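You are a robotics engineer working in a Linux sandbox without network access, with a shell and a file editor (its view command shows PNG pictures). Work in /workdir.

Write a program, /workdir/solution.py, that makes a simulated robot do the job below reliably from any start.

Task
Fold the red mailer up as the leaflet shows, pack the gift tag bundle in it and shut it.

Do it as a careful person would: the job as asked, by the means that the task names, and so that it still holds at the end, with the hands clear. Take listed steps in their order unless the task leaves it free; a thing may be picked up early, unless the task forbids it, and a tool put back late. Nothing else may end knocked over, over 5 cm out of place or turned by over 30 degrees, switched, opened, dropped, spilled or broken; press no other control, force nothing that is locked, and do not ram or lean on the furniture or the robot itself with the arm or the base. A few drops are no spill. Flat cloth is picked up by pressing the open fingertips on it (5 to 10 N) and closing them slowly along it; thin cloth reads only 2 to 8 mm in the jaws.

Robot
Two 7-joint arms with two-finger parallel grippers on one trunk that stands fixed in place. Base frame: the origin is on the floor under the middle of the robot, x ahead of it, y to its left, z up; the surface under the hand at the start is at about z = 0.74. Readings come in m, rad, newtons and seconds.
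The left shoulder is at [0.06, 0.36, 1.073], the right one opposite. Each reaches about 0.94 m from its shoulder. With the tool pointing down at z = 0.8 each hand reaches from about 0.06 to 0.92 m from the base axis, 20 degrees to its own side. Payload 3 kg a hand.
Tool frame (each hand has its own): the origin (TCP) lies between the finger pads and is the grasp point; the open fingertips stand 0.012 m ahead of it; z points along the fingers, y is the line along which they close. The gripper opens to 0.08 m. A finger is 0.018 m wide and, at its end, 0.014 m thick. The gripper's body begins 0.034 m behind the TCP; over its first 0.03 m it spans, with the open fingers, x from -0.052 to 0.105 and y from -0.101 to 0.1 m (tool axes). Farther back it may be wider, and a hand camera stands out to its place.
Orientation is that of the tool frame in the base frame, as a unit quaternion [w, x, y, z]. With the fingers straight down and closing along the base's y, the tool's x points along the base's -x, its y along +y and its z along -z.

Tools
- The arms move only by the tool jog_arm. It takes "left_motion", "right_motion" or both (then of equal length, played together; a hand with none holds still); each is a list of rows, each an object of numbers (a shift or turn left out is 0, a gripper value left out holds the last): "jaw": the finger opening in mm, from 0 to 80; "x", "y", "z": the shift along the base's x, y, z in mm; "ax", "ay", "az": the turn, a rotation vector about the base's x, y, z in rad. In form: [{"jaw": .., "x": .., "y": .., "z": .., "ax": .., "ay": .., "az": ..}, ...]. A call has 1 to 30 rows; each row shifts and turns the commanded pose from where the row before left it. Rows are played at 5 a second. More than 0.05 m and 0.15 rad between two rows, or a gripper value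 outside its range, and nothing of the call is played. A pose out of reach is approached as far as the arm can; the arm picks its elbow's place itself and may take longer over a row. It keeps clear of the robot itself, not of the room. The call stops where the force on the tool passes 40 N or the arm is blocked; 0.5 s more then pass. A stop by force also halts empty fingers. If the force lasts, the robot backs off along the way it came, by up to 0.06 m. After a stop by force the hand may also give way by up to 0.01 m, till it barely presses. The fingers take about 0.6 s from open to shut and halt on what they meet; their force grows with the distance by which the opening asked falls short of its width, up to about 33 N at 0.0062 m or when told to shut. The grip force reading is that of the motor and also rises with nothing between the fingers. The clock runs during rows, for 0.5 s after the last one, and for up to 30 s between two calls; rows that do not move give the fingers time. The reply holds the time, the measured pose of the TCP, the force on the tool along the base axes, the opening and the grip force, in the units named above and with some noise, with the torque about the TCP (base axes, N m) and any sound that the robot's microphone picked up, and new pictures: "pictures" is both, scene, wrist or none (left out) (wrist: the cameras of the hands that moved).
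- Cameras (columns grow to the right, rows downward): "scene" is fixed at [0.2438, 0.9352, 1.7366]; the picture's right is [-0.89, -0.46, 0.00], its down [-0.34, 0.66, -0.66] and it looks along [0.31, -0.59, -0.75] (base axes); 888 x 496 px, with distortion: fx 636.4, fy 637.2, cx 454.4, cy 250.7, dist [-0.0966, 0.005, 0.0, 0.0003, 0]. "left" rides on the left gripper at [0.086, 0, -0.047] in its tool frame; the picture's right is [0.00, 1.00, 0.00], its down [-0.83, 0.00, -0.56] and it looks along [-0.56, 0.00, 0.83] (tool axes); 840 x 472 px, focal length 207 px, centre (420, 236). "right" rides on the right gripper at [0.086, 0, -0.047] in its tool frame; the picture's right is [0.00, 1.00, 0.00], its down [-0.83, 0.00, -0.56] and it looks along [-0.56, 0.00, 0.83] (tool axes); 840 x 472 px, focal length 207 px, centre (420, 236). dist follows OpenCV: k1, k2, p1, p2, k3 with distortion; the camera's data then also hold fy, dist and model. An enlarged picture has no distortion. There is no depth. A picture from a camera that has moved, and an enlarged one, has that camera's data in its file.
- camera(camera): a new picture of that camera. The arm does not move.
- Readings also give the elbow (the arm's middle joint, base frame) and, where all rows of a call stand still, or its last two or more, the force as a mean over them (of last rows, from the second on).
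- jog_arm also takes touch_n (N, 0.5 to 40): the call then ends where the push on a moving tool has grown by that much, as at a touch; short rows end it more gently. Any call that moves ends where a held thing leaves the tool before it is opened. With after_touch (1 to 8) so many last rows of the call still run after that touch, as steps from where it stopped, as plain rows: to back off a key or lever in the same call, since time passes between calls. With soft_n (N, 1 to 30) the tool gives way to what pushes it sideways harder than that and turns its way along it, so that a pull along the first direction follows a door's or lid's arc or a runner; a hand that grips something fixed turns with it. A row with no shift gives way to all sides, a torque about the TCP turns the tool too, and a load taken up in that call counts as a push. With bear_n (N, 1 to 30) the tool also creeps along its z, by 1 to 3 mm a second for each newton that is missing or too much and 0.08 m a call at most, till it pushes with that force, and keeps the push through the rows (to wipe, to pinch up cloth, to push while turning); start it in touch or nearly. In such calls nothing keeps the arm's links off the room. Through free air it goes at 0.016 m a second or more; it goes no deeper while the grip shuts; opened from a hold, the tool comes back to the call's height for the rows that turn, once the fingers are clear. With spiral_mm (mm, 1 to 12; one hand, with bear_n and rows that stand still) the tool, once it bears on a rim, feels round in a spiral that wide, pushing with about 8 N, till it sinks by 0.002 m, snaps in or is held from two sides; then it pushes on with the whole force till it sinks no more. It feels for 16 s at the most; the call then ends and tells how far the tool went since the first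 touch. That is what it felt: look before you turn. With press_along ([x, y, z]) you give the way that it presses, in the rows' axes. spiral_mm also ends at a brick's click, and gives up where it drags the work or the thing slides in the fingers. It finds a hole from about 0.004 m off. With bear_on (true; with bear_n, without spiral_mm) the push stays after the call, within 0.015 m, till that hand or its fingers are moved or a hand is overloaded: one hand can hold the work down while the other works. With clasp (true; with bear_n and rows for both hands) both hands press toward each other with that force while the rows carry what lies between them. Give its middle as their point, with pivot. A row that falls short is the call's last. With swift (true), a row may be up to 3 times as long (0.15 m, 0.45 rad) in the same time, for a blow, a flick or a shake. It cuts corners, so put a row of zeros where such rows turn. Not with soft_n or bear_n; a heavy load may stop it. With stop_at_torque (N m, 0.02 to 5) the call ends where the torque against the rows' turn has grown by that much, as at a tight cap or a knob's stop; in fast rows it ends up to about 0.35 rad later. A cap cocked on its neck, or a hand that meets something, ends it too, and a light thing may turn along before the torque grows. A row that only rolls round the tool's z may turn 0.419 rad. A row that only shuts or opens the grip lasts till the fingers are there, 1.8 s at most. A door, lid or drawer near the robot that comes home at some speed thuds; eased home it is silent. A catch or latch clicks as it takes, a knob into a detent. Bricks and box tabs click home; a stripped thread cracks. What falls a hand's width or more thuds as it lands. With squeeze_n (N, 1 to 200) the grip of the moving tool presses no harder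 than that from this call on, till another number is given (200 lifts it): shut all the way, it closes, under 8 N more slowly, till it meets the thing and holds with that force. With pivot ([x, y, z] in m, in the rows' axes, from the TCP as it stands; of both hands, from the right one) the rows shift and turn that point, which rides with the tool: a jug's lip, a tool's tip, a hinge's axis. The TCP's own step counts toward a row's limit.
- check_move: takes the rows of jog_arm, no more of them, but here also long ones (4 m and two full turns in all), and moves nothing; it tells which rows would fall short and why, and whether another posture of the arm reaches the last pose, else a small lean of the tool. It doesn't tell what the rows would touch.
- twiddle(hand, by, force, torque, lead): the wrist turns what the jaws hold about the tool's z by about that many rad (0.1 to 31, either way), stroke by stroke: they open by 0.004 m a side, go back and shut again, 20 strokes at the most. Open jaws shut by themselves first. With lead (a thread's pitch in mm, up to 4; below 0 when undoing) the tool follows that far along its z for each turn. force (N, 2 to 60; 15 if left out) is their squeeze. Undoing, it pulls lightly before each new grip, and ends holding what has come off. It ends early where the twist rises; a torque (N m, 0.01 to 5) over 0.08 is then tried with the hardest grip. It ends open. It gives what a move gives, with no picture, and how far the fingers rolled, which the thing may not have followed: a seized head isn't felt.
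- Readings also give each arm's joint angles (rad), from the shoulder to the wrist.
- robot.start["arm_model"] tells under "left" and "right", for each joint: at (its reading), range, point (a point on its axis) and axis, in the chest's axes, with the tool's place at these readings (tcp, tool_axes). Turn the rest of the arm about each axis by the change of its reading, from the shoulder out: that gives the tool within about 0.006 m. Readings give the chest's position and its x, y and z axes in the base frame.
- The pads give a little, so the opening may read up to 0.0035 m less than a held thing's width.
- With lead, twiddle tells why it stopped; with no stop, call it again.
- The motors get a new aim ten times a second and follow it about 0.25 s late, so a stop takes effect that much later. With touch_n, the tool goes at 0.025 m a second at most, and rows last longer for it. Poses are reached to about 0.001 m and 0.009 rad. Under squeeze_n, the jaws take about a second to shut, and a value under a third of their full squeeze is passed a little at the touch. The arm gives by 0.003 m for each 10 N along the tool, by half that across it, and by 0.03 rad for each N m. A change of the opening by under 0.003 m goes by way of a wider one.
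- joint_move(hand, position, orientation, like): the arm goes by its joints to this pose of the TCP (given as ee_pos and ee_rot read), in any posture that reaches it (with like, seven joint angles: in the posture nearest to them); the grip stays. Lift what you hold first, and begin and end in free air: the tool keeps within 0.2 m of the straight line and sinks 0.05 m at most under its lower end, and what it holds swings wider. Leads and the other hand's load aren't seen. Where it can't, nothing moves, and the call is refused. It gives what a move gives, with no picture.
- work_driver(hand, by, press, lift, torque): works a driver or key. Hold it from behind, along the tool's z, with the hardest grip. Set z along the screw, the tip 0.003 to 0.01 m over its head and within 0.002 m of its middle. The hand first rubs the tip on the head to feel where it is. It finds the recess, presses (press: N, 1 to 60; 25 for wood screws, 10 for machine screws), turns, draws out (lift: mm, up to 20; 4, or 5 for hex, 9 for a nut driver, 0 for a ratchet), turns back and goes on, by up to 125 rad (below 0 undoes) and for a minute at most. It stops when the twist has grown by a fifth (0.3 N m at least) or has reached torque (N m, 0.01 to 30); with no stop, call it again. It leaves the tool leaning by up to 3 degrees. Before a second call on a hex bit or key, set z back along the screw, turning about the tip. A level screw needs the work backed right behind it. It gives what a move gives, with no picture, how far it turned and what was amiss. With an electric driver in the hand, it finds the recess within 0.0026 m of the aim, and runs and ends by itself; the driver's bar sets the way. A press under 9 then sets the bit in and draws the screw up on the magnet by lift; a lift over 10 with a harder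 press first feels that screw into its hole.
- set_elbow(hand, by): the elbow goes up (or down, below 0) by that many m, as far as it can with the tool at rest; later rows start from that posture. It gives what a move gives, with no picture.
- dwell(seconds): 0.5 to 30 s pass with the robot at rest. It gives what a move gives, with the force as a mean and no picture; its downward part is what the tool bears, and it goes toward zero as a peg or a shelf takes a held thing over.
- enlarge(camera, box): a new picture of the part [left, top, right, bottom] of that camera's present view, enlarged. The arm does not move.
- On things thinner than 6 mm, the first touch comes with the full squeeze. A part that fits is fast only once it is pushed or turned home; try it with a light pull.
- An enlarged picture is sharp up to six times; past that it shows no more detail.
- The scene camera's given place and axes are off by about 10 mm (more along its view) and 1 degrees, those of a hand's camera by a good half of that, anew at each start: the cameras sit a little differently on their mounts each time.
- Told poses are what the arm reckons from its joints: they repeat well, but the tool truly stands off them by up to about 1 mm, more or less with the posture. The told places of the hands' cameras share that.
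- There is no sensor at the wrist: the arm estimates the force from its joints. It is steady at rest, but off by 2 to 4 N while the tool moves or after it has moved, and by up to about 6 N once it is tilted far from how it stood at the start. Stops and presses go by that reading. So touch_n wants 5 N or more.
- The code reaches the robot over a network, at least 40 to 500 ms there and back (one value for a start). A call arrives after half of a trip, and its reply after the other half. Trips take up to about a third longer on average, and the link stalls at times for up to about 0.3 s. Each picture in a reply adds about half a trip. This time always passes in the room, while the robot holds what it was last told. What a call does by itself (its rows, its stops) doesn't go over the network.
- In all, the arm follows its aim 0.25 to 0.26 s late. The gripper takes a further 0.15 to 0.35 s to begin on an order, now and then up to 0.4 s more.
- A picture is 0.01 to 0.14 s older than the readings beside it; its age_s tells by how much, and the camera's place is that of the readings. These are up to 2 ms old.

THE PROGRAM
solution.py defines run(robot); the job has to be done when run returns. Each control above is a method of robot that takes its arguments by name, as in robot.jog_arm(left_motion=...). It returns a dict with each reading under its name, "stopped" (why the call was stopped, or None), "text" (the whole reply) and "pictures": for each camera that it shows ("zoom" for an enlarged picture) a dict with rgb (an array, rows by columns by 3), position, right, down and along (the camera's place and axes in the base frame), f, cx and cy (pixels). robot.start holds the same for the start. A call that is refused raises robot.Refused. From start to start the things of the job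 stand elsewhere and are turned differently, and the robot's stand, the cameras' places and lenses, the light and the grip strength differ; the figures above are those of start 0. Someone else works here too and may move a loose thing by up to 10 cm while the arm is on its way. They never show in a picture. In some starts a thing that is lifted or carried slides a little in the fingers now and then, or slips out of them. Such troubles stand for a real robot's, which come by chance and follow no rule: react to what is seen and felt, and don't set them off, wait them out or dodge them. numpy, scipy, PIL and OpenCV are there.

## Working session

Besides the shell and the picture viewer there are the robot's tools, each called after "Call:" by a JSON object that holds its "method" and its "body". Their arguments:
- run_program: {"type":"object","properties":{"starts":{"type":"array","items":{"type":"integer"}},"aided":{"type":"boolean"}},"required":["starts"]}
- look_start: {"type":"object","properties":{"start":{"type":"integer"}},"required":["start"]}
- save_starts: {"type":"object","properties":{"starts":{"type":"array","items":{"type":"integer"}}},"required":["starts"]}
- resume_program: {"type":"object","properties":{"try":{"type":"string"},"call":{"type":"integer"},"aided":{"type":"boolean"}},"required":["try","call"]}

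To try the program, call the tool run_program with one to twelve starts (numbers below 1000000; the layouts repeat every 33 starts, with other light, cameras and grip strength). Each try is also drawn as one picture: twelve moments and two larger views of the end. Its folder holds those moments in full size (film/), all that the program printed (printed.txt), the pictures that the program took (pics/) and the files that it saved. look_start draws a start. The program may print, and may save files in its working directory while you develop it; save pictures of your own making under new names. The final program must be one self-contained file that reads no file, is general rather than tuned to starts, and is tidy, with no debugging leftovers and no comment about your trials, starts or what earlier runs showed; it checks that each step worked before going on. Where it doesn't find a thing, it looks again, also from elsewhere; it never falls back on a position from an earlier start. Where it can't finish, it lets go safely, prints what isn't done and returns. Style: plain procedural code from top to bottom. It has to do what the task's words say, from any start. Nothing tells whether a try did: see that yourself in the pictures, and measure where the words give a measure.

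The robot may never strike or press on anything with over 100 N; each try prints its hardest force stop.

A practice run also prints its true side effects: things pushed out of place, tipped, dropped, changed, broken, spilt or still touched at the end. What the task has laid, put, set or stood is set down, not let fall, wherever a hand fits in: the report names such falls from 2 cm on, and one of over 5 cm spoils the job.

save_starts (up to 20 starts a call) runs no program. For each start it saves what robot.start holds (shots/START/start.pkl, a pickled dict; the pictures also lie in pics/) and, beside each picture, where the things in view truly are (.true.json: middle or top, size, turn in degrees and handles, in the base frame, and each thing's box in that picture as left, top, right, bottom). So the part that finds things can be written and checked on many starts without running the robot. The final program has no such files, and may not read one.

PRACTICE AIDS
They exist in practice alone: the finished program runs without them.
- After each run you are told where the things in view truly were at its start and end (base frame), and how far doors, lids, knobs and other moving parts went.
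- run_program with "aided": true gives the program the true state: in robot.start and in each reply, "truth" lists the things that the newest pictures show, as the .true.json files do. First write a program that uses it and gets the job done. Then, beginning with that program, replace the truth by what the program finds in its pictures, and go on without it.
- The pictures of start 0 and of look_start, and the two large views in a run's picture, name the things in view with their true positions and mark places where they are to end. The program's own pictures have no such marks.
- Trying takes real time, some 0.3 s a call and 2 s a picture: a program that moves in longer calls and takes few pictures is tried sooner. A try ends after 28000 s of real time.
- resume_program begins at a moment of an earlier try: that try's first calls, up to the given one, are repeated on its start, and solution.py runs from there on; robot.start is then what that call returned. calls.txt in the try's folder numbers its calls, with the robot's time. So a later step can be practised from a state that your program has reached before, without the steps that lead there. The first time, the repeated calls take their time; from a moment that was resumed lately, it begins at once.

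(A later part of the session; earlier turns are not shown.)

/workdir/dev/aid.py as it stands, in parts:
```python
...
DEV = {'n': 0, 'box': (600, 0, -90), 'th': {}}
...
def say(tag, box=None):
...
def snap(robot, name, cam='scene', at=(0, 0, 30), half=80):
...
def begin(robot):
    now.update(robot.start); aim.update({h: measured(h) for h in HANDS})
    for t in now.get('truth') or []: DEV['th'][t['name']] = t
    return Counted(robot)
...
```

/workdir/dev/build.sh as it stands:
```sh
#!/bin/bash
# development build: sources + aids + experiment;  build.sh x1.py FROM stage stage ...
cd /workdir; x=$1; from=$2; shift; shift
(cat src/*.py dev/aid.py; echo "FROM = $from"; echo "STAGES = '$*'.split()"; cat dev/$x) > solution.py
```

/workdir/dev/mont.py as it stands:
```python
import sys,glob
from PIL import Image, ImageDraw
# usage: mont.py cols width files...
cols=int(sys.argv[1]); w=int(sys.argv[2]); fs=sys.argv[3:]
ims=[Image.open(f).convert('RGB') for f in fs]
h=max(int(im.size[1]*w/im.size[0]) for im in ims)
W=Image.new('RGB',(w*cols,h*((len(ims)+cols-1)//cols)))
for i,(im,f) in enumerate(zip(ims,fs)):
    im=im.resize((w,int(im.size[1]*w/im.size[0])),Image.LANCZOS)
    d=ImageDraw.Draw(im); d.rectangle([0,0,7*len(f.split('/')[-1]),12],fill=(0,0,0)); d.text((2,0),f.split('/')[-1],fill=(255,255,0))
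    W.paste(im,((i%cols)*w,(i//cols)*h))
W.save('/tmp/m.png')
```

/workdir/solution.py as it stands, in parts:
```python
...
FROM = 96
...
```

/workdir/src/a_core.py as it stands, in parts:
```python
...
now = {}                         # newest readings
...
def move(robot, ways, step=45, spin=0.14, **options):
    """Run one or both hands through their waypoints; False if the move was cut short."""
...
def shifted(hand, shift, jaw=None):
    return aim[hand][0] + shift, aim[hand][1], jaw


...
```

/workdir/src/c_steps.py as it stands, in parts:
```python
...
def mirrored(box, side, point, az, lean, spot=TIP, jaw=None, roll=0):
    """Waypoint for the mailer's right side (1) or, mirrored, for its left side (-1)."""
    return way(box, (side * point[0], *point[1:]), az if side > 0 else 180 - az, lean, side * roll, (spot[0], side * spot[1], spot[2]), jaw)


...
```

```bash
cd /workdir; d=$(ls -d runs/*|tail -1); echo $d; cat $d/log.txt | cut -c1-210; python dev/mont.py 3 480 $d/0*.png
```

```text
runs/031_start15
true box [640.0 71.7 -90.0] 
pinched #100 t=170 L[-52.1 -53.6 26.3] f[-1 -0 2] w1.8 | bwa=78 fwa=90 l=-11 lbe=-10 lfe=-7 rbe=-10 rfe=-7 [-0.3 0.0 1.0] y0 t0
front ear #103 t=178 L[-52.0 -54.0 26.4] f[-1 -2 1] w1.8 R[58.2 -80.5 26.3] f[1 -1 -1] | bwa=78 fwa=90 lbe=-10 lfe=-7 rbe=-10 rfe=159 [-0.3 0.0 1.0] y0 t0
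  off #104 t=183 L[-52.3 -54.0 26.4] f[-2 -1 -0] w1.8 R[153.9 126.1 27.6] f[0 1 -2] | bwa=78 fwa=90 lbe=-10 lfe=-7 rbe=-10 rfe=81 [-1.3 0.0 1.0] y0 t0
back ear #105 t=187 L[-52.6 -54.0 26.4] f[-2 2 -0] w1.8 R[103.8 39.1 26.9] f[1 1 -3] | bwa=84 fwa=90 lbe=-10 lfe=-7 rbe=148 rfe=81 [-1.3 0.0 1.0] y0 t0
  off #106 t=190 L[-52.7 -54.2 26.2] f[-2 1 1] w1.8 R[202.4 24.4 71.2] f[0 -0 -3] | bwa=79 fwa=90 lbe=-10 lfe=-7 rbe=76 rfe=81 [-1.3 0.0 1.0] y0 t0
true box [639.7 73.0 -89.7] off [-0.3 1.3 0.3]
end #111 t=198 L[-406.6 -137.1 229.2] f[-1 -1 -0] R[392.5 -142.8 229.9] f[1 0 -0] | lfe=-7 rfe=81 [0.0 0.3 1.0] y-0 t0
pinched #114 t=206 L[-406.7 -137.1 229.2] f[-1 -0 -1] R[53.5 -55.2 26.9] f[2 -1 -1] w1.8 | bwa=78 fwa=90 l=-12 lbe=-10 lfe=-7 rbe=76 rfe=81 [-0.0 -1.7 1.0] y-0 t0
front ear #117 t=214 L[-56.9 -81.4 25.0] f[-3 2 0] R[53.4 -55.3 26.9] f[2 -2 -1] w1.8 | bwa=78 fwa=90 lbe=-10 lfe=160 rbe=76 rfe=81 [-0.0 -1.7 1.0] y-0 t0
  off #118 t=218 L[-152.6 124.6 25.6] f[-1 -2 -1] R[53.6 -55.2 26.9] f[2 -0 -2] w1.8 | bwa=78 fwa=90 lbe=-10 lfe=81 rbe=76 rfe=81 [-0.0 -1.7 1.0] y-0 t0
back ear #119 t=223 L[-103.1 38.1 25.7] f[-2 -0 0] R[53.6 -55.1 27.0] f[2 -0 0] w1.8 | bwa=80 fwa=90 lbe=149 lfe=81 rbe=76 rfe=81 [-0.0 -1.7 1.0] y-0 t0
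  off #120 t=226 L[-200.8 22.5 70.0] f[-2 -1 1] R[53.7 -55.2 27.1] f[1 -1 0] w1.8 | bwa=79 fwa=90 lbe=80 lfe=81 rbe=76 rfe=81 [-0.0 -1.7 1.0] y-0 t0
rock 62 #123 t=232 L[-290.3 -5.9 109.5] f[-3 -1 -1] w0.0 R[-43.9 -54.4 134.7] f[1 0 7] w1.8 | bwa=78 fwa=88 l=-11 lfe=87 lowa=60 rbe=76 rfe=81 [-48.0 0.6 75.0] y-1 t60
rock 2 #124 t=235 L[-290.6 -5.8 109.3] f[-2 -0 -0] w0.0 R[51.6 -55.5 31.3] f[1 -2 0] w1.8 | bwa=77 fwa=88 l=-11 lbe=79 lfe=81 lowa=25 rbe=75 rfe=81 [-4.0 -2.6 4.0] y-0 t2
regrip #126 t=238 L[-290.5 -5.9 109.3] f[-0 0 0] w0.0 R[53.7 -55.1 27.1] f[3 1 3] w1.8 | bwa=76 fwa=90 l=-11 lbe=79 lfe=82 lowa=19 rbe=75 rfe=81 [-2.0 -0.7 1.0] y-0 t0
under #128 t=241 L[-195.3 -5.5 17.4] f[-2 -0 -1] w0.0 R[53.6 -55.2 27.1] f[3 1 8] w1.8 | bwa=76 fwa=90 lbe=79 lfe=82 lowa=19 rbe=75 rfe=81 [-3.0 -1.6 1.0] y-0 t0
  side #129 t=242 L[-182.3 -4.6 21.5] f[-9 1 3] w0.0 R[54.4 -55.4 27.1] f[4 -1 8] w1.8 | bwa=76 fwa=90 lbe=79 lfe=82 liwa=2 lowa=21 lwat=2 rbe=75 rfe=81 [-2.0 -1.7 1.0] y-0 t0
  side #130 t=243 L[-169.3 -5.3 39.2] f[-7 -1 2] w0.0 R[54.9 -55.6 27.0] f[4 -2 10] w1.8 | bwa=76 fwa=90 lbe=79 lfe=82 liwa=14 lowa=22 lwat=14 rbe=75 rfe=81 [-1.0 -1.7 1.0] y-0 t0
  side #131 t=245 L[-154.8 -5.7 56.5] f[-4 0 1] w0.0 R[54.9 -55.4 27.0] f[4 -0 9] w1.8 | bwa=76 fwa=90 lbe=79 lfe=86 liwa=11 lowa=37 lwat=12 rbe=75 rfe=81 [-2.0 -1.7 1.0] y-0 t0
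  side #132 t=246 L[-137.2 -6.4 70.6] f[-1 0 -1] w0.0 R[54.9 -55.4 27.0] f[3 1 8] w1.8 | bwa=76 fwa=90 lbe=80 lfe=88 liwa=4 lowa=58 lwat=4 rbe=75 rfe=81 [-2.0 -1.7 1.0] y-0 t0
  side #133 t=247 L[-122.6 3.0 78.6] f[-3 -1 -1] R[54.8 -55.4 27.0] f[3 1 7] w1.8 | bwa=76 fwa=90 lbe=84 lfe=88 liwa=4 lowa=73 lwat=5 rbe=75 rfe=81 [-2.0 -1.7 1.0] y-0 t0
  side #134 t=248 L[-110.1 14.3 80.3] f[-4 -0 2] R[54.7 -55.4 27.0] f[3 0 7] w1.8 | bwa=76 fwa=90 lbe=89 lfe=89 liwa=4 lowa=88 lwat=4 rbe=75 rfe=81 [-2.0 -1.7 1.0] y-0 t0
  side #135 t=250 L[-98.7 11.9 77.4] f[-3 -1 2] R[54.5 -55.4 27.0] f[4 1 7] w1.8 | fwa=90 l=-11 lbe=91 lfe=90 liwa=13 lowa=90 lwat=18 rbe=75 rfe=81 [-2.0 -1.7 1.0] y-0 t0
  side #136 t=251 L[-91.3 3.6 69.8] f[-5 -1 4] R[54.5 -55.4 27.0] f[3 0 6] w1.8 | bwa=76 fwa=90 lbe=95 lfe=90 liwa=11 lowa=90 lwat=47 rbe=75 rfe=81 [-2.0 -1.7 1.0] y-0 t0
  side #137 t=252 L[-84.8 -4.9 61.2] f[-2 -1 4] R[54.4 -55.4 27.0] f[3 0 7] w1.8 | bwa=77 fwa=90 lbe=98 lfe=90 liwa=13 lowa=90 lwat=67 rbe=75 rfe=81 [-2.0 -1.7 1.0] y-0 t0
  side #138 t=254 L[-80.2 -12.8 54.5] f[-3 -1 3] R[54.5 -55.4 27.0] f[4 -0 7] w1.8 | bwa=77 fwa=90 lbe=99 lfe=90 liwa=24 lowa=91 lwat=66 rbe=75 rfe=81 [-2.0 -1.7 1.0] y-0 t0
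  side #139 t=255 L[-78.2 -13.4 42.7] f[-1 -1 3] R[54.5 -55.4 27.0] f[3 1 9] w1.8 | bwa=77 fwa=90 lbe=96 lfe=90 liwa=60 lowa=90 lwat=54 rbe=75 rfe=81 [-2.0 -1.7 1.0] y-0 t0
  side #140 t=256 L[-78.3 -13.0 34.2] f[-1 -1 3] R[54.4 -55.4 27.0] f[3 1 8] w1.8 | bwa=78 fwa=90 lbe=93 lfe=90 liwa=73 lowa=90 lwat=53 rbe=75 rfe=81 [-2.0 -1.7 1.0] y-0 t0
  hem #143 t=258 L[-72.6 -13.0 31.9] f[-2 0 2] R[54.5 -55.4 27.0] f[3 -0 7] w1.8 | bwa=78 fwa=90 lbe=92 lfe=89 liwa=77 lowa=89 lwat=53 rbe=75 rfe=81 [-2.0 -1.7 1.0] y-0 t0
  hem #144 t=259 L[-77.1 -12.7 27.6] f[1 0 4] R[54.4 -55.4 27.0] f[4 1 7] w1.8 | bwa=78 fwa=90 lbe=91 lfe=90 liwa=96 lowa=90 lwat=50 rbe=75 rfe=81 [-2.0 -1.7 1.0] y-0 t0
  hem #145 t=260 L[-82.3 -13.0 24.4] f[-1 -1 6] w14.7 R[54.3 -55.5 27.0] f[3 1 7] w1.8 | bwa=78 fwa=90 lbe=89 lfe=90 liwa=114 lowa=90 lwat=49 rbe=75 rfe=81 [-2.0 -1.7 1.0] y-0 t0
  hem #146 t=262 L[-84.9 -12.8 23.7] f[-2 -0 6] w8.0 R[54.2 -55.5 27.0] f[2 -1 8] w1.8 | bwa=80 fwa=90 lbe=90 lfe=90 liwa=121 lowa=90 lwat=53 rbe=75 rfe=81 [-2.0 -1.7 1.0] y-0 t0
  open #147 t=264 L[-85.1 -13.2 23.8] f[-0 -1 3] R[54.2 -55.5 26.9] f[3 -0 7] w1.8 | bwa=80 fwa=90 lbe=89 lfe=89 liwa=106 lowa=89 lwat=50 rbe=75 rfe=81 [-2.0 -1.7 1.0] y-0 t0
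  up #148 t=265 L[-83.8 -13.0 87.8] f[-1 -1 -1] R[54.1 -55.5 26.9] f[3 -0 8] w1.8 | fwa=90 l=-11 lbe=80 lfe=87 liwa=65 lowa=51 lwat=34 rbe=75 rfe=81 [-3.0 -1.6 1.0] y-0 t0
true box [637.7 75.5 -89.5] off [-2.0 2.5 0.2]
end #155 t=275 L[-81.6 -10.6 87.8] f[-1 -1 0] R[394.9 -140.4 229.8] f[0 1 0] | bwa=80 fwa=79 l=-11 lbe=80 lfe=82 liwa=65 lowa=51 lwat=34 rbe=75 rfe=81 [-0.5 0.3 1.0] y-0 t0
```

```bash
cd /workdir; cat > dev/x2.py <<'E'
def run(robot):
    robot = begin(robot); DEV['calls'] = FROM
    box = (639.7, 73.0, -89.7); DEV['box'] = box; side = -1; hand = 'left'
    def at(z, jaw, lean=0, u=84.5): return mirrored(box, side, (u, -12, z), -90, lean, jaw=jaw)
    say('start')
    move(robot, {hand: [at(22, 9)] * 3}, step=4); say('j9')
    for z in (14, 10, 8, 6, 4, 2, 0.5):
        if not move(robot, {hand: [at(z, 9)]}, step=3): break
        say('z%.0f' % z)
        if now[hand + '_wrist_force'][2] > 24: break
    snap(robot, 'press', cam='left', at=(-83, 0, 30), half=150)
    move(robot, {hand: [shifted(hand, [0, 0, 0], 0)] * 3}); say('shut')
    move(robot, {hand: [shifted(hand, [0, 0, 0], 20)] * 3}); say('open')
    move(robot, {hand: [at(30, 30), at(80, 30)]}); say('up')
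    snap(robot, 'up', at=(-60, 0, 30), half=60)
E
dev/build.sh x2.py 145
```

```text
(no output)
```

Call:
{"method": "resume_program", "body": {"try": "031_start15", "call": 145, "aided": true}}

```text
start 15: the program ran to its end; ended at 269 s after 8 calls; force stops 0; side effects: tag mailer front is still touched; picture: runs/032_start15/film.png
truly, at the start (base frame, m): red mailer middle [0.595, 0.052, 0.741], turned -17.0 degrees; gift tag bundle middle [0.664, -0.204, 0.751], turned 82.0 degrees; red mailer inside top [0.596, 0.056, 0.742], turned -17.0 degrees; red mailer lid middle [0.64, 0.201, 0.741], turned to -0.0 degrees (shut 90.0, open 0.0); red mailer back wall middle [0.618, 0.127, 0.741], turned to -0.0 degrees (shut 90.0, open 0.0); red mailer left lid wing middle [0.549, 0.231, 0.741], turned to 0.0 degrees (shut 90.0, open 0.0); red mailer left back ear middle [0.515, 0.156, 0.741], turned to 0.0 degrees (shut 90.0, open 0.0); red mailer tuck flap middle [0.662, 0.272, 0.741], turned to -0.0 degrees (shut 90.0, open 0.0); red mailer right lid wing middle [0.733, 0.175, 0.741], turned to 0.0 degrees (shut 90.0, open 0.0); red mailer right back ear middle [0.719, 0.094, 0.741], turned to 0.0 degrees (shut 90.0, open 0.0); red mailer left outer wall middle [0.489, 0.084, 0.741], turned to -0.0 degrees (shut 90.0, open 0.0); red mailer left wall top middle [0.463, 0.092, 0.741], turned to 0.0 degrees (shut 90.0, open 0.0); red mailer left inner wall middle [0.437, 0.1, 0.741], turned to 0.0 degrees (shut 90.0, open 0.0); red mailer right outer wall middle [0.701, 0.02, 0.741], turned to -0.0 degrees (shut 90.0, open 0.0); red mailer front wall middle [0.572, -0.023, 0.741], turned to 0.0 degrees (shut 90.0, open 0.0); red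 mailer right wall top middle [0.727, 0.012, 0.741], turned to 0.0 degrees (shut 90.0, open 0.0)
truly, at the end (base frame, m): red mailer middle [0.638, 0.076, 0.741], turned -90.0 degrees; gift tag bundle middle [0.664, -0.204, 0.751], turned 82.0 degrees; red mailer inside top [0.642, 0.076, 0.742], turned -90.0 degrees; red mailer right front ear middle [0.607, -0.011, 0.765], turned to 81.0 degrees (shut 90.0, open 0.0); red mailer left inner wall middle [0.638, 0.171, 0.795], turned to 70.1 degrees (shut 90.0, open 0.0); red mailer left wall top middle [0.638, 0.193, 0.782], turned to 34.3 degrees (shut 90.0, open 0.0); red mailer front wall middle [0.584, 0.076, 0.766], turned to 89.8 degrees (shut 90.0, open 0.0); red mailer left front ear middle [0.607, 0.16, 0.765], turned to 87.1 degrees (shut 90.0, open 0.0); red mailer left outer wall middle [0.638, 0.177, 0.761], turned to 51.2 degrees (shut 90.0, open 0.0); red mailer left back ear middle [0.672, 0.163, 0.767], turned to 80.7 degrees (shut 90.0, open 0.0); red mailer right outer wall middle [0.638, -0.035, 0.741], turned to 0.6 degrees (shut 90.0, open 0.0); red mailer left lid wing middle [0.717, 0.172, 0.842], turned to 0.2 degrees (shut 90.0, open 0.0); red mailer right back ear middle [0.673, -0.014, 0.767], turned to 75.3 degrees (shut 90.0, open 0.0); red mailer right wall top middle [0.638, -0.063, 0.742], turned to 0.0 degrees (shut 90.0, open 0.0); red mailer lid middle [0.716, 0.076, 0.84], turned to -11.1 degrees (shut 90.0, open 0.0); red mailer right inner wall middle [0.638, -0.09, 0.742], turned to 0.0 degrees (shut 90.0, open 0.0)
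truly, parts that move: red mailer lid turns from 90 (shut) to 0 (open) degrees: -0 at the start, -11.5 to -0 on the way, -11.1 at the end; red mailer back wall turns from 90 (shut) to 0 (open) degrees: -0 at the start, -0 to 83.8 on the way, 81.8 at the end; red mailer left lid wing turns from 90 (shut) to 0 (open) degrees: 0 at the start, 0 to 0.3 on the way, 0.2 at the end; red mailer left back ear turns from 90 (shut) to 0 (open) degrees: 0 at the start, -10.5 to 149.3 on the way, 80.7 at the end; red mailer tuck flap turns from 90 (shut) to 0 (open) degrees: -0 at the start, -1 to -0 on the way, -0.9 at the end; red mailer right lid wing turns from 90 (shut) to 0 (open) degrees: 0 at the start, 0 to 0.1 on the way, 0.1 at the end; red mailer right back ear turns from 90 (shut) to 0 (open) degrees: 0 at the start, -10.5 to 148.5 on the way, 75.3 at the end; red mailer left outer wall turns from 90 (shut) to 0 (open) degrees: -0 at the start, -0 to 90.6 on the way, 51.2 at the end
```

```bash
cd /workdir; d=$(ls -d runs/*|tail -1); echo $d; cat $d/log.txt | cut -c1-210; python dev/mont.py 2 700 runs/031*/0*.png $d/0*.png
```

```text
runs/032_start15
start #145 t=260 L[-82.3 -12.9 24.4] f[-1 -1 6] w14.7 R[54.2 -55.6 26.9] f[3 1 7] w1.8 | bwa=78 fwa=90 lbe=89 lfe=90 liwa=114 lowa=90 lwat=49 rbe=75 rfe=81 [-2.0 -1.7 1.0] y-0 t0
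j9 #146 t=262 L[-84.7 -12.4 22.3] f[-0 -1 6] w9.5 R[53.9 -55.4 26.8] f[2 -0 8] w1.8 | bwa=80 fwa=90 lbe=90 lfe=90 liwa=120 lowa=90 lwat=53 rbe=75 rfe=81 [-2.0 -1.7 1.0] y-0 t0
STOPPED stopped in row 1 (left hand): the held thing left the tool; 
   > stopped in row 1 (left hand): the held thing left the tool; the commanded pose is now the measured one
shut #149 t=266 L[-85.6 -12.4 22.3] f[-3 -1 1] w5.6 R[54.5 -55.3 26.9] f[4 0 -1] w1.8 | bwa=82 fwa=90 lbe=90 lfe=90 liwa=123 lowa=90 lwat=57 rbe=75 rfe=81 [-2.0 -1.7 1.0] y-0 t0
open #150 t=268 L[-84.7 -11.6 21.9] f[1 -0 0] R[53.4 -55.3 27.1] f[1 -0 -1] w1.8 | bwa=82 fwa=90 lbe=89 lfe=90 liwa=112 lowa=89 lwat=51 rbe=75 rfe=81 [-3.0 -1.7 1.0] y-0 t0
up #151 t=269 L[-84.9 -11.3 79.6] f[1 -1 2] R[53.8 -55.2 27.1] f[2 -1 -0] w1.8 | fwa=90 l=-11 lbe=81 lfe=87 liwa=70 lowa=51 lwat=34 rbe=75 rfe=81 [-2.0 -1.7 1.0] y-0 t0
```

View /tmp/m.png

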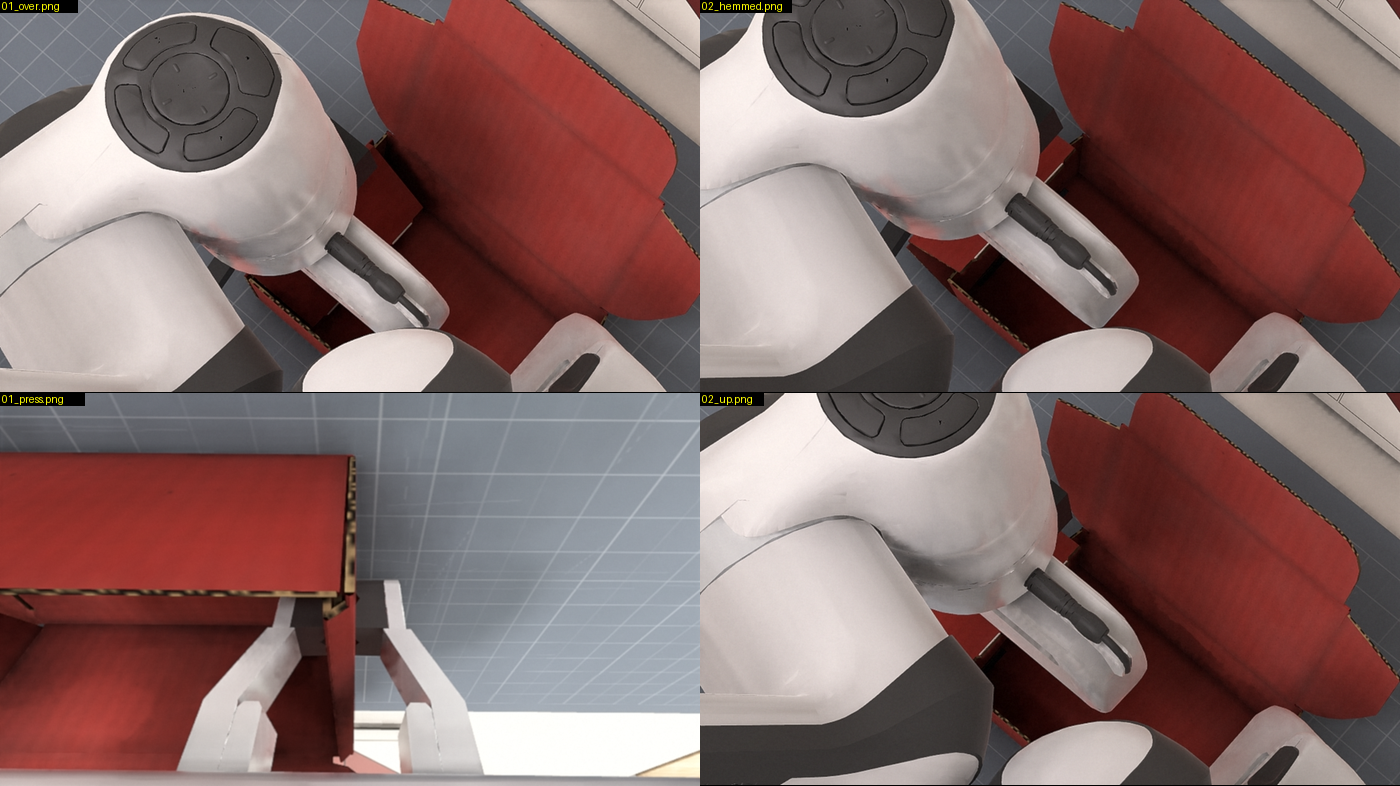

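```bash
cd /workdir; python - <<'E'
s=open('dev/x2.py').read()
s=s.replace("        if not move(robot, {hand: [at(z, 9)]}, step=3): break\n","        if not move(robot, {hand: [at(z, 9)]}, step=3) and not move(robot, {hand: [at(z, 9)]}, step=3): break\n")
open('dev/x2.py','w').write(s)
E
dev/build.sh x2.py 145
```

```text
(no output)
```

Call:
{"method": "resume_program", "body": {"try": "031_start15", "call": 145, "aided": true}}

```text
start 15: the program ran to its end; ended at 276 s after 15 calls; force stops 0; side effects: tag mailer front is still touched; picture: runs/033_start15/film.png
truly, at the start (base frame, m): red mailer middle [0.595, 0.052, 0.741], turned -17.0 degrees; gift tag bundle middle [0.664, -0.204, 0.751], turned 82.0 degrees; red mailer inside top [0.596, 0.056, 0.742], turned -17.0 degrees; red mailer lid middle [0.64, 0.201, 0.741], turned to -0.0 degrees (shut 90.0, open 0.0); red mailer back wall middle [0.618, 0.127, 0.741], turned to -0.0 degrees (shut 90.0, open 0.0); red mailer left lid wing middle [0.549, 0.231, 0.741], turned to 0.0 degrees (shut 90.0, open 0.0); red mailer left back ear middle [0.515, 0.156, 0.741], turned to 0.0 degrees (shut 90.0, open 0.0); red mailer tuck flap middle [0.662, 0.272, 0.741], turned to -0.0 degrees (shut 90.0, open 0.0); red mailer right lid wing middle [0.733, 0.175, 0.741], turned to 0.0 degrees (shut 90.0, open 0.0); red mailer right back ear middle [0.719, 0.094, 0.741], turned to 0.0 degrees (shut 90.0, open 0.0); red mailer left outer wall middle [0.489, 0.084, 0.741], turned to -0.0 degrees (shut 90.0, open 0.0); red mailer left wall top middle [0.463, 0.092, 0.741], turned to 0.0 degrees (shut 90.0, open 0.0); red mailer left inner wall middle [0.437, 0.1, 0.741], turned to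 0.0 degrees (shut 90.0, open 0.0); red mailer right outer wall middle [0.701, 0.02, 0.741], turned to -0.0 degrees (shut 90.0, open 0.0); red mailer front wall middle [0.572, -0.023, 0.741], turned to 0.0 degrees (shut 90.0, open 0.0); red mailer right wall top middle [0.727, 0.012, 0.741], turned to 0.0 degrees (shut 90.0, open 0.0)
truly, at the end (base frame, m): red mailer middle [0.638, 0.076, 0.741], turned -90.0 degrees; gift tag bundle middle [0.664, -0.204, 0.751], turned 82.0 degrees; red mailer inside top [0.642, 0.076, 0.742], turned -90.0 degrees; red mailer right front ear middle [0.607, -0.012, 0.765], turned to 81.0 degrees (shut 90.0, open 0.0); red mailer left inner wall middle [0.638, 0.169, 0.793], turned to 69.5 degrees (shut 90.0, open 0.0); red mailer left wall top middle [0.638, 0.193, 0.782], turned to 39.7 degrees (shut 90.0, open 0.0); red mailer front wall middle [0.584, 0.075, 0.766], turned to 89.8 degrees (shut 90.0, open 0.0); red mailer left front ear middle [0.607, 0.16, 0.765], turned to 87.1 degrees (shut 90.0, open 0.0); red mailer left outer wall middle [0.638, 0.177, 0.761], turned to 51.2 degrees (shut 90.0, open 0.0); red mailer left back ear middle [0.672, 0.162, 0.767], turned to 81.7 degrees (shut 90.0, open 0.0); red mailer right outer wall middle [0.638, -0.035, 0.741], turned to 0.6 degrees (shut 90.0, open 0.0); red mailer left lid wing middle [0.714, 0.172, 0.842], turned to 0.2 degrees (shut 90.0, open 0.0); red mailer right back ear middle [0.672, -0.014, 0.767], turned to 75.3 degrees (shut 90.0, open 0.0); red mailer right wall top middle [0.638, -0.063, 0.742], turned to 0.0 degrees (shut 90.0, open 0.0); red mailer lid middle [0.714, 0.076, 0.84], turned to -11.0 degrees (shut 90.0, open 0.0); red mailer right inner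 wall middle [0.638, -0.09, 0.742], turned to 0.0 degrees (shut 90.0, open 0.0)
truly, parts that move: red mailer lid turns from 90 (shut) to 0 (open) degrees: -0 at the start, -11.1 to -0 on the way, -11 at the end; red mailer back wall turns from 90 (shut) to 0 (open) degrees: -0 at the start, -0 to 83.1 on the way, 82.9 at the end; red mailer left lid wing turns from 90 (shut) to 0 (open) degrees: 0 at the start, 0 to 0.2 on the way, 0.2 at the end; red mailer left back ear turns from 90 (shut) to 0 (open) degrees: 0 at the start, 0 to 81.7 on the way, 81.7 at the end; red mailer tuck flap turns from 90 (shut) to 0 (open) degrees: -0 at the start, -0 to -0 on the way, -0 at the end; red mailer right lid wing turns from 90 (shut) to 0 (open) degrees: 0 at the start, 0 to 0.1 on the way, 0.1 at the end; red mailer right back ear turns from 90 (shut) to 0 (open) degrees: 0 at the start, 0 to 75.3 on the way, 75.3 at the end; red mailer left outer wall turns from 90 (shut) to 0 (open) degrees: -0 at the start, -0 to 90.2 on the way, 51.2 at the end
```

```bash
cd /workdir; d=$(ls -d runs/*|tail -1); echo $d; cat $d/log.txt | cut -c1-210; python dev/mont.py 2 700 $d/0*.png
```

```text
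runs/033_start15
start #145 t=260 L[-82.3 -12.9 24.4] f[-1 -1 6] w14.7 R[54.2 -55.6 26.9] f[3 1 7] w1.8 | bwa=78 fwa=90 l=-11 lfe=90 liwa=114 lowa=90 lwat=49 rbe=75 rfe=81 [-2.0 -1.7 1.0] y-0 t0
j9 #146 t=262 L[-84.7 -12.4 22.3] f[-0 -1 6] w9.5 R[53.9 -55.4 26.8] f[2 -0 8] w1.8 | bwa=80 fwa=90 l=-11 lfe=90 liwa=120 lowa=90 lwat=53 rbe=75 rfe=81 [-2.0 -1.7 1.0] y-0 t0
STOPPED stopped in row 1 (left hand): the held thing left the tool; 
   > stopped in row 1 (left hand): the held thing left the tool; the commanded pose is now the measured one
z14 #148 t=264 L[-84.8 -10.8 16.5] f[-3 -1 8] R[54.0 -55.3 26.9] f[3 -0 -1] w1.8 | bwa=81 fwa=90 l=-11 lfe=90 liwa=119 lowa=90 lwat=57 rbe=75 rfe=81 [-2.0 -0.7 1.0] y-0 t0
z10 #149 t=265 L[-85.1 -10.8 12.3] f[-3 0 6] R[54.1 -55.3 26.9] f[3 -0 -1] w1.8 | bwa=81 fwa=90 l=-11 lfe=90 liwa=119 lowa=90 lwat=58 rbe=75 rfe=81 [-2.0 -0.7 1.0] y-0 t0
z8 #150 t=266 L[-84.9 -11.2 9.9] f[-3 0 5] R[54.1 -55.4 26.9] f[3 -0 -1] w1.8 | bwa=82 fwa=90 l=-11 lfe=90 liwa=119 lowa=90 lwat=59 rbe=75 rfe=81 [-2.0 -0.7 1.0] y-0 t0
z6 #151 t=267 L[-85.1 -11.4 7.7] f[-3 -0 7] R[54.2 -55.4 26.9] f[4 -1 -1] w1.8 | bwa=82 fwa=90 l=-11 lfe=90 liwa=120 lowa=90 lwat=58 rbe=75 rfe=81 [-2.0 -1.7 1.0] y-0 t0
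z4 #152 t=268 L[-85.1 -11.2 7.6] f[-3 -3 12] R[54.2 -55.4 27.0] f[4 0 -1] w1.8 | bwa=82 fwa=90 l=-11 lfe=90 liwa=119 lowa=90 lwat=59 rbe=75 rfe=81 [-2.0 -1.7 1.0] y-0 t0
z2 #153 t=269 L[-85.0 -11.1 7.3] f[-3 -6 17] R[54.2 -55.5 27.0] f[4 0 -1] w1.8 | bwa=82 fwa=90 l=-11 lfe=90 liwa=115 lowa=90 lwat=63 rbe=75 rfe=81 [-2.0 -1.7 1.0] y-0 t0
z0 #154 t=270 L[-84.8 -11.3 7.4] f[-4 -7 19] R[54.2 -55.5 27.1] f[4 1 -1] w1.8 | bwa=82 fwa=90 l=-11 lfe=90 liwa=112 lowa=90 lwat=66 rbe=75 rfe=81 [-2.0 -1.7 1.0] y-0 t0
shut #156 t=272 L[-85.6 -10.8 6.7] f[-6 -4 19] w5.9 R[54.4 -55.1 27.3] f[4 2 -1] w1.8 | bwa=83 fwa=89 l=-11 lfe=90 liwa=105 lowa=90 lwat=75 rbe=75 rfe=81 [-2.0 -0.7 1.0] y-0 t0
open #157 t=274 L[-85.5 -11.6 7.4] f[1 -1 3] R[53.3 -55.3 27.2] f[1 -0 -0] w1.8 | bwa=83 fwa=90 l=-11 lfe=89 liwa=103 lowa=89 lwat=67 rbe=75 rfe=81 [-3.0 -1.7 1.0] y-0 t0
up #158 t=275 L[-84.4 -11.5 80.0] f[-2 -1 -0] R[53.8 -55.3 27.2] f[2 -0 -1] w1.8 | bwa=83 fwa=90 l=-11 lfe=87 liwa=70 lowa=51 lwat=40 rbe=75 rfe=81 [-2.0 -1.7 1.0] y-0 t0
```

View /tmp/m.png

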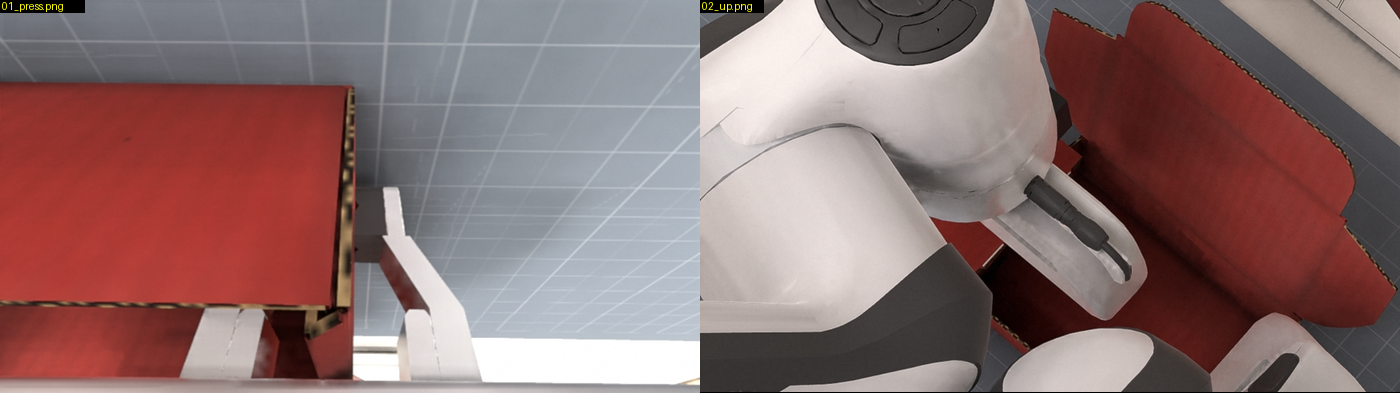

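```bash
cd /workdir; ls; cat src/a_core.py; cat dev/build.sh; cat dev/aid.py
```

```text
dev
pics
runs
shots
solution.py
src
start0
"""Fold a roll-end mailer, pack the gift tag bundle in it and shut it.

Lengths are in mm and angles in degrees; heights count from the mat.  A pose on the mat is
(x, y, yaw).  Mailer axes: u runs along the front wall, v from the front wall to the lid.
"""
import cv2
import numpy as np
from scipy.optimize import least_squares
from scipy.spatial.transform import Rotation

MAT = 740.0                      # height of the mat in the base frame
HANDS = ('left', 'right')
SHOULDER = {'left': (60, 360), 'right': (60, -360)}
NOSE = (-9, 0, 12)               # fingertip edge away from the hand camera (tool frame)
HEEL = (9, 0, 12)                # fingertip edge on the camera's side
TIP = (0, 0, 12)
TCP = (0, 0, 0)

aim = {}                         # commanded (position, rotation) of each hand
now = {}                         # newest readings


class Unfinished(Exception):
    """A step did not work out; the text says what is not done."""


# ---------------------------------------------------------------- moving

def turn(axis, degrees):
    return Rotation.from_euler(axis, degrees, degrees=True).as_matrix()


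def wrap(degrees):
    return (degrees + 180) % 360 - 180


def place(pose, point):
    """A point given in the axes of a pose on the mat, in the base frame."""
    return np.array([pose[0], pose[1], MAT]) + turn('z', pose[2]) @ np.array(point, float)


def way(pose, point, az, lean=0, roll=0, spot=TIP, jaw=None):
    """Waypoint that puts a spot of the tool on a point.

    The fingers point down with the camera toward az; lean tips the wrist toward the
    camera, roll tips it toward the tool's y.
    """
    rot = turn('z', pose[2] + az) @ turn('y', lean) @ turn('x', roll) @ np.diag([1.0, -1, -1])
    return place(pose, point) - rot @ np.array(spot, float), rot, jaw


def measured(hand):
    w, x, y, z = now[hand + '_ee_rot']
    return np.array(now[hand + '_ee_pos']) * 1000, Rotation.from_quat([x, y, z, w]).as_matrix()


def rows_between(start, end, count):
    shift = (end[0] - start[0]) / count
    spin = Rotation.from_matrix(end[1] @ start[1].T).as_rotvec() / count
    row = dict(zip(('x', 'y', 'z', 'ax', 'ay', 'az'), map(float, [*shift, *spin])))
    if end[2] is not None:
        row['jaw'] = float(end[2])
    return [row] * count


def move(robot, ways, step=45, spin=0.14, **options):
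    """Run one or both hands through their waypoints; False if the move was cut short."""
    paths = {hand: [aim[hand], *points] for hand, points in ways.items()}
    rows = {hand: [] for hand in ways}
    for i in range(1, min(map(len, paths.values()))):
        size = max(max(np.linalg.norm(path[i][0] - path[i - 1][0]) / step,
                       Rotation.from_matrix(path[i][1] @ path[i - 1][1].T).magnitude() / spin)
                   for path in paths.values())
        for hand, path in paths.items():
            rows[hand] += rows_between(path[i - 1], path[i], max(1, int(np.ceil(size - 1e-6))))
    for first in range(0, min(map(len, rows.values())), 30):
        now.update(robot.jog_arm(**{hand + '_motion': rows[hand][first:first + 30] for hand in ways}, **options))
        check_reply(ways) #dev
        if now['stopped']:
            aim.update({hand: measured(hand) for hand in HANDS})
            return False
    for hand, path in paths.items():
        aim[hand] = path[-1][:2]
        if np.linalg.norm(measured(hand)[0] - aim[hand][0]) > 15:
            log('SHORT', hand, measured(hand)[0] - aim[hand][0]) #dev
            aim[hand] = measured(hand)
            return False
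    return True


def shifted(hand, shift, jaw=None):
    return aim[hand][0] + shift, aim[hand][1], jaw


def raised(hand, height, jaw=None):
    """The hand's present pose, lifted until the TCP is at least that high."""
    return shifted(hand, [0, 0, max(0.0, MAT + height - aim[hand][0][2])], jaw)


def swing(hand, goal):
    """Waypoints to a goal that turn the hand through the side its last joint can reach."""
    middle = 100 if hand == 'left' else -100
    start = aim[hand]
    headings = [middle + wrap(np.degrees(np.arctan2(-rot[0, 1], rot[1, 1])) + 180 - middle) for rot in (start[1], goal[1])]
    tilts = [Rotation.from_matrix(turn('z', -az) @ rot) for az, rot in zip(headings, (start[1], goal[1]))]
    bend = (tilts[1] * tilts[0].inv()).as_rotvec()
    return [(start[0] + t * (goal[0] - start[0]),
             turn('z', headings[0] + t * (headings[1] - headings[0])) @ (Rotation.from_rotvec(t * bend) * tilts[0]).as_matrix(),
             goal[2]) for t in (1 / 3, 2 / 3, 1)]

#!/bin/bash
# development build: sources + aids + experiment;  build.sh x1.py FROM stage stage ...
cd /workdir; x=$1; from=$2; shift; shift
(cat src/*.py dev/aid.py; echo "FROM = $from"; echo "STAGES = '$*'.split()"; cat dev/$x) > solution.py

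# ---------------------------------------------------------------- development aids
import builtins
from PIL import Image
np.set_printoptions(precision=1, suppress=True, linewidth=200)
DEV = {'n': 0, 'box': (600, 0, -90), 'th': {}}
def log(*a):
    with open('log.txt', 'a') as f: builtins.print(*a, file=f)
def f1(v): return '[' + ' '.join('%.1f' % x for x in v) + ']'
def check_reply(ways):
    for t in now.get('truth') or []: DEV['th'][t['name']] = t
    if now['stopped']: log('STOPPED', now['stopped'][:60])
    for l in sorted(set(now['text'].split('\n'))):
        if any(k in l for k in ('sound', 'click', 'heard', 'short', 'slid', 'left the')): log('   >', l[:130])
def short(n): return ''.join(w[0] if w not in ('wing', 'wall') else w[:2] for w in n.split()[2:])
def ang(n): return DEV['th']['red mailer ' + n]['now']
def say(tag, box=None):
    if box is not None: DEV['box'] = box
    box = DEV['box']; B = turn('z', box[2]); c = place(box, (0, 0, 0))
    tr = now.get('truth') or []
    a = ' '.join(sorted('%s=%.0f' % (short(t['name']), t['now']) for t in tr if 'now' in t and abs(t['now']) > 0.9))
    m = [t for t in tr if t['name'] == 'red mailer']
    mm = (f1(B.T @ (np.array(m[0]['centre']) * 1000 - c)) + ' y%.0f t%.0f' % (wrap(m[0]['yaw'] - box[2]), m[0]['tilt'])) if m else ''
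    hs = ''
    for h in HANDS:
        p, R = measured(h); q = B.T @ (p + R @ np.array(TIP, float) - c)
        if q[2] < 230: hs += ' %s%s f%s' % (h[0].upper(), f1(q), '[' + ' '.join('%.0f' % x for x in B.T @ np.array(now[h + '_wrist_force'])) + ']') + (' w%.1f' % (1000 * now[h + '_width']) if now[h + '_grip_force'] > 4 else '')
    log('%s #%d t=%.0f%s | %s %s' % (tag, DEV.get('calls', 0), now['t'], hs, a, mm))
PIV = {'': (0, 0), 'back wall': (0, 53.5), 'front wall': (0, -53.5), 'left outer wall': (-85.85, 0), 'right outer wall': (85.85, 0)}
def true_box(robot, guess=None):
    if getattr(robot, 'dry', False) is True: return tuple(guess if guess is not None else robot.box)
    A, Bp = [], []; seen = {}
    for cam in ('scene', 'left', 'right'):
        now.update(robot.enlarge(camera=cam, box=[0, 0, 888, 496] if cam == 'scene' else [0, 0, 840, 472]) if cam != 'scene' else robot.camera(camera='scene'))
        for t in now.get('truth') or []: seen[t['name']] = t
        if sum(('red mailer ' + k).strip() in seen for k in PIV) >= 3 and 'red mailer' in seen: break
    DEV['th'].update(seen)
    for k, p in PIV.items():
        n = ('red mailer ' + k).strip()
        if n in seen: A.append(p); Bp.append(np.array(seen[n]['pivot' if k else 'centre'][:2]) * 1000)
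    if len(A) < 2: log('truth: too few'); return guess
    A = np.array(A, float); Bp = np.array(Bp); a0 = A - A.mean(0); b0 = Bp - Bp.mean(0)
    a = np.degrees(np.arctan2((a0[:, 0] * b0[:, 1] - a0[:, 1] * b0[:, 0]).sum(), (a0 * b0).sum()))
    c = Bp.mean(0) - turn('z', a)[:2, :2] @ A.mean(0)
    log('true box', f1([*c, a]), '' if guess is None else 'off ' + f1([c[0] - guess[0], c[1] - guess[1], wrap(a - guess[2])]))
    DEV['box'] = (c[0], c[1], a)
    return (c[0], c[1], a)
def pix(pic, P):
    d = np.atleast_2d(P) / 1000 - pic['position']
    x = d @ pic['right'] / (d @ pic['along']); y = d @ pic['down'] / (d @ pic['along'])
    if pic.get('dist') is not None:
        k1, k2 = pic['dist'][:2]; r2 = x * x + y * y; g = 1 + k1 * r2 + k2 * r2 * r2; x, y = x * g, y * g
    return np.column_stack([pic['cx'] + pic['f'] * x, pic['cy'] + pic.get('fy', pic['f']) * y])
def snap(robot, name, cam='scene', at=(0, 0, 30), half=80):
    if getattr(robot, 'dry', False) is True: return
    if cam == 'scene':
        if 'scenepic' not in DEV: DEV['scenepic'] = robot.camera(camera='scene')['pictures']['scene']
        pic = DEV['scenepic']
    else:
        p, R = measured(cam); pic = dict(position=(p + R @ np.array([86, 0, -47.])) / 1000, right=R[:, 1], down=R @ [-0.8275, 0, -0.5615], along=R @ [-0.5615, 0, 0.8275], f=206.8, cx=420, cy=236)
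    c = pix(pic, place(DEV['box'], at))[0]
    w, h = (888, 496) if cam == 'scene' else (840, 472)
    hw = min(half * 16 / 9, w / 2); cx = np.clip(c[0], hw, w - hw); cy = np.clip(c[1], half, h - half)
    r = robot.enlarge(camera=cam, box=[int(cx - hw), int(cy - half), int(cx + hw), int(cy + half)])
    now.update(r); DEV['n'] += 1
    Image.fromarray(r['pictures']['zoom']['rgb']).save('%02d_%s.png' % (DEV['n'], name))
class Counted:
    def __init__(s, robot): s._r = robot
    def __getattr__(s, n):
        f = getattr(s._r, n)
        if n in ('jog_arm', 'camera', 'enlarge', 'dwell', 'check_move', 'joint_move', 'set_elbow'):
            def g(**k):
                DEV['calls'] = DEV.get('calls', 0) + 1; return f(**k)
            return g
        return f
def begin(robot):
    now.update(robot.start); aim.update({h: measured(h) for h in HANDS})
    for t in now.get('truth') or []: DEV['th'][t['name']] = t
    return Counted(robot)
def need(cond, what):
    if not cond: log('ABORT', what); raise Unfinished(what)
def near(a, b, d=8, t=5): return np.hypot(a[0] - b[0], a[1] - b[1]) < d and abs(wrap(a[2] - b[2])) < t
```

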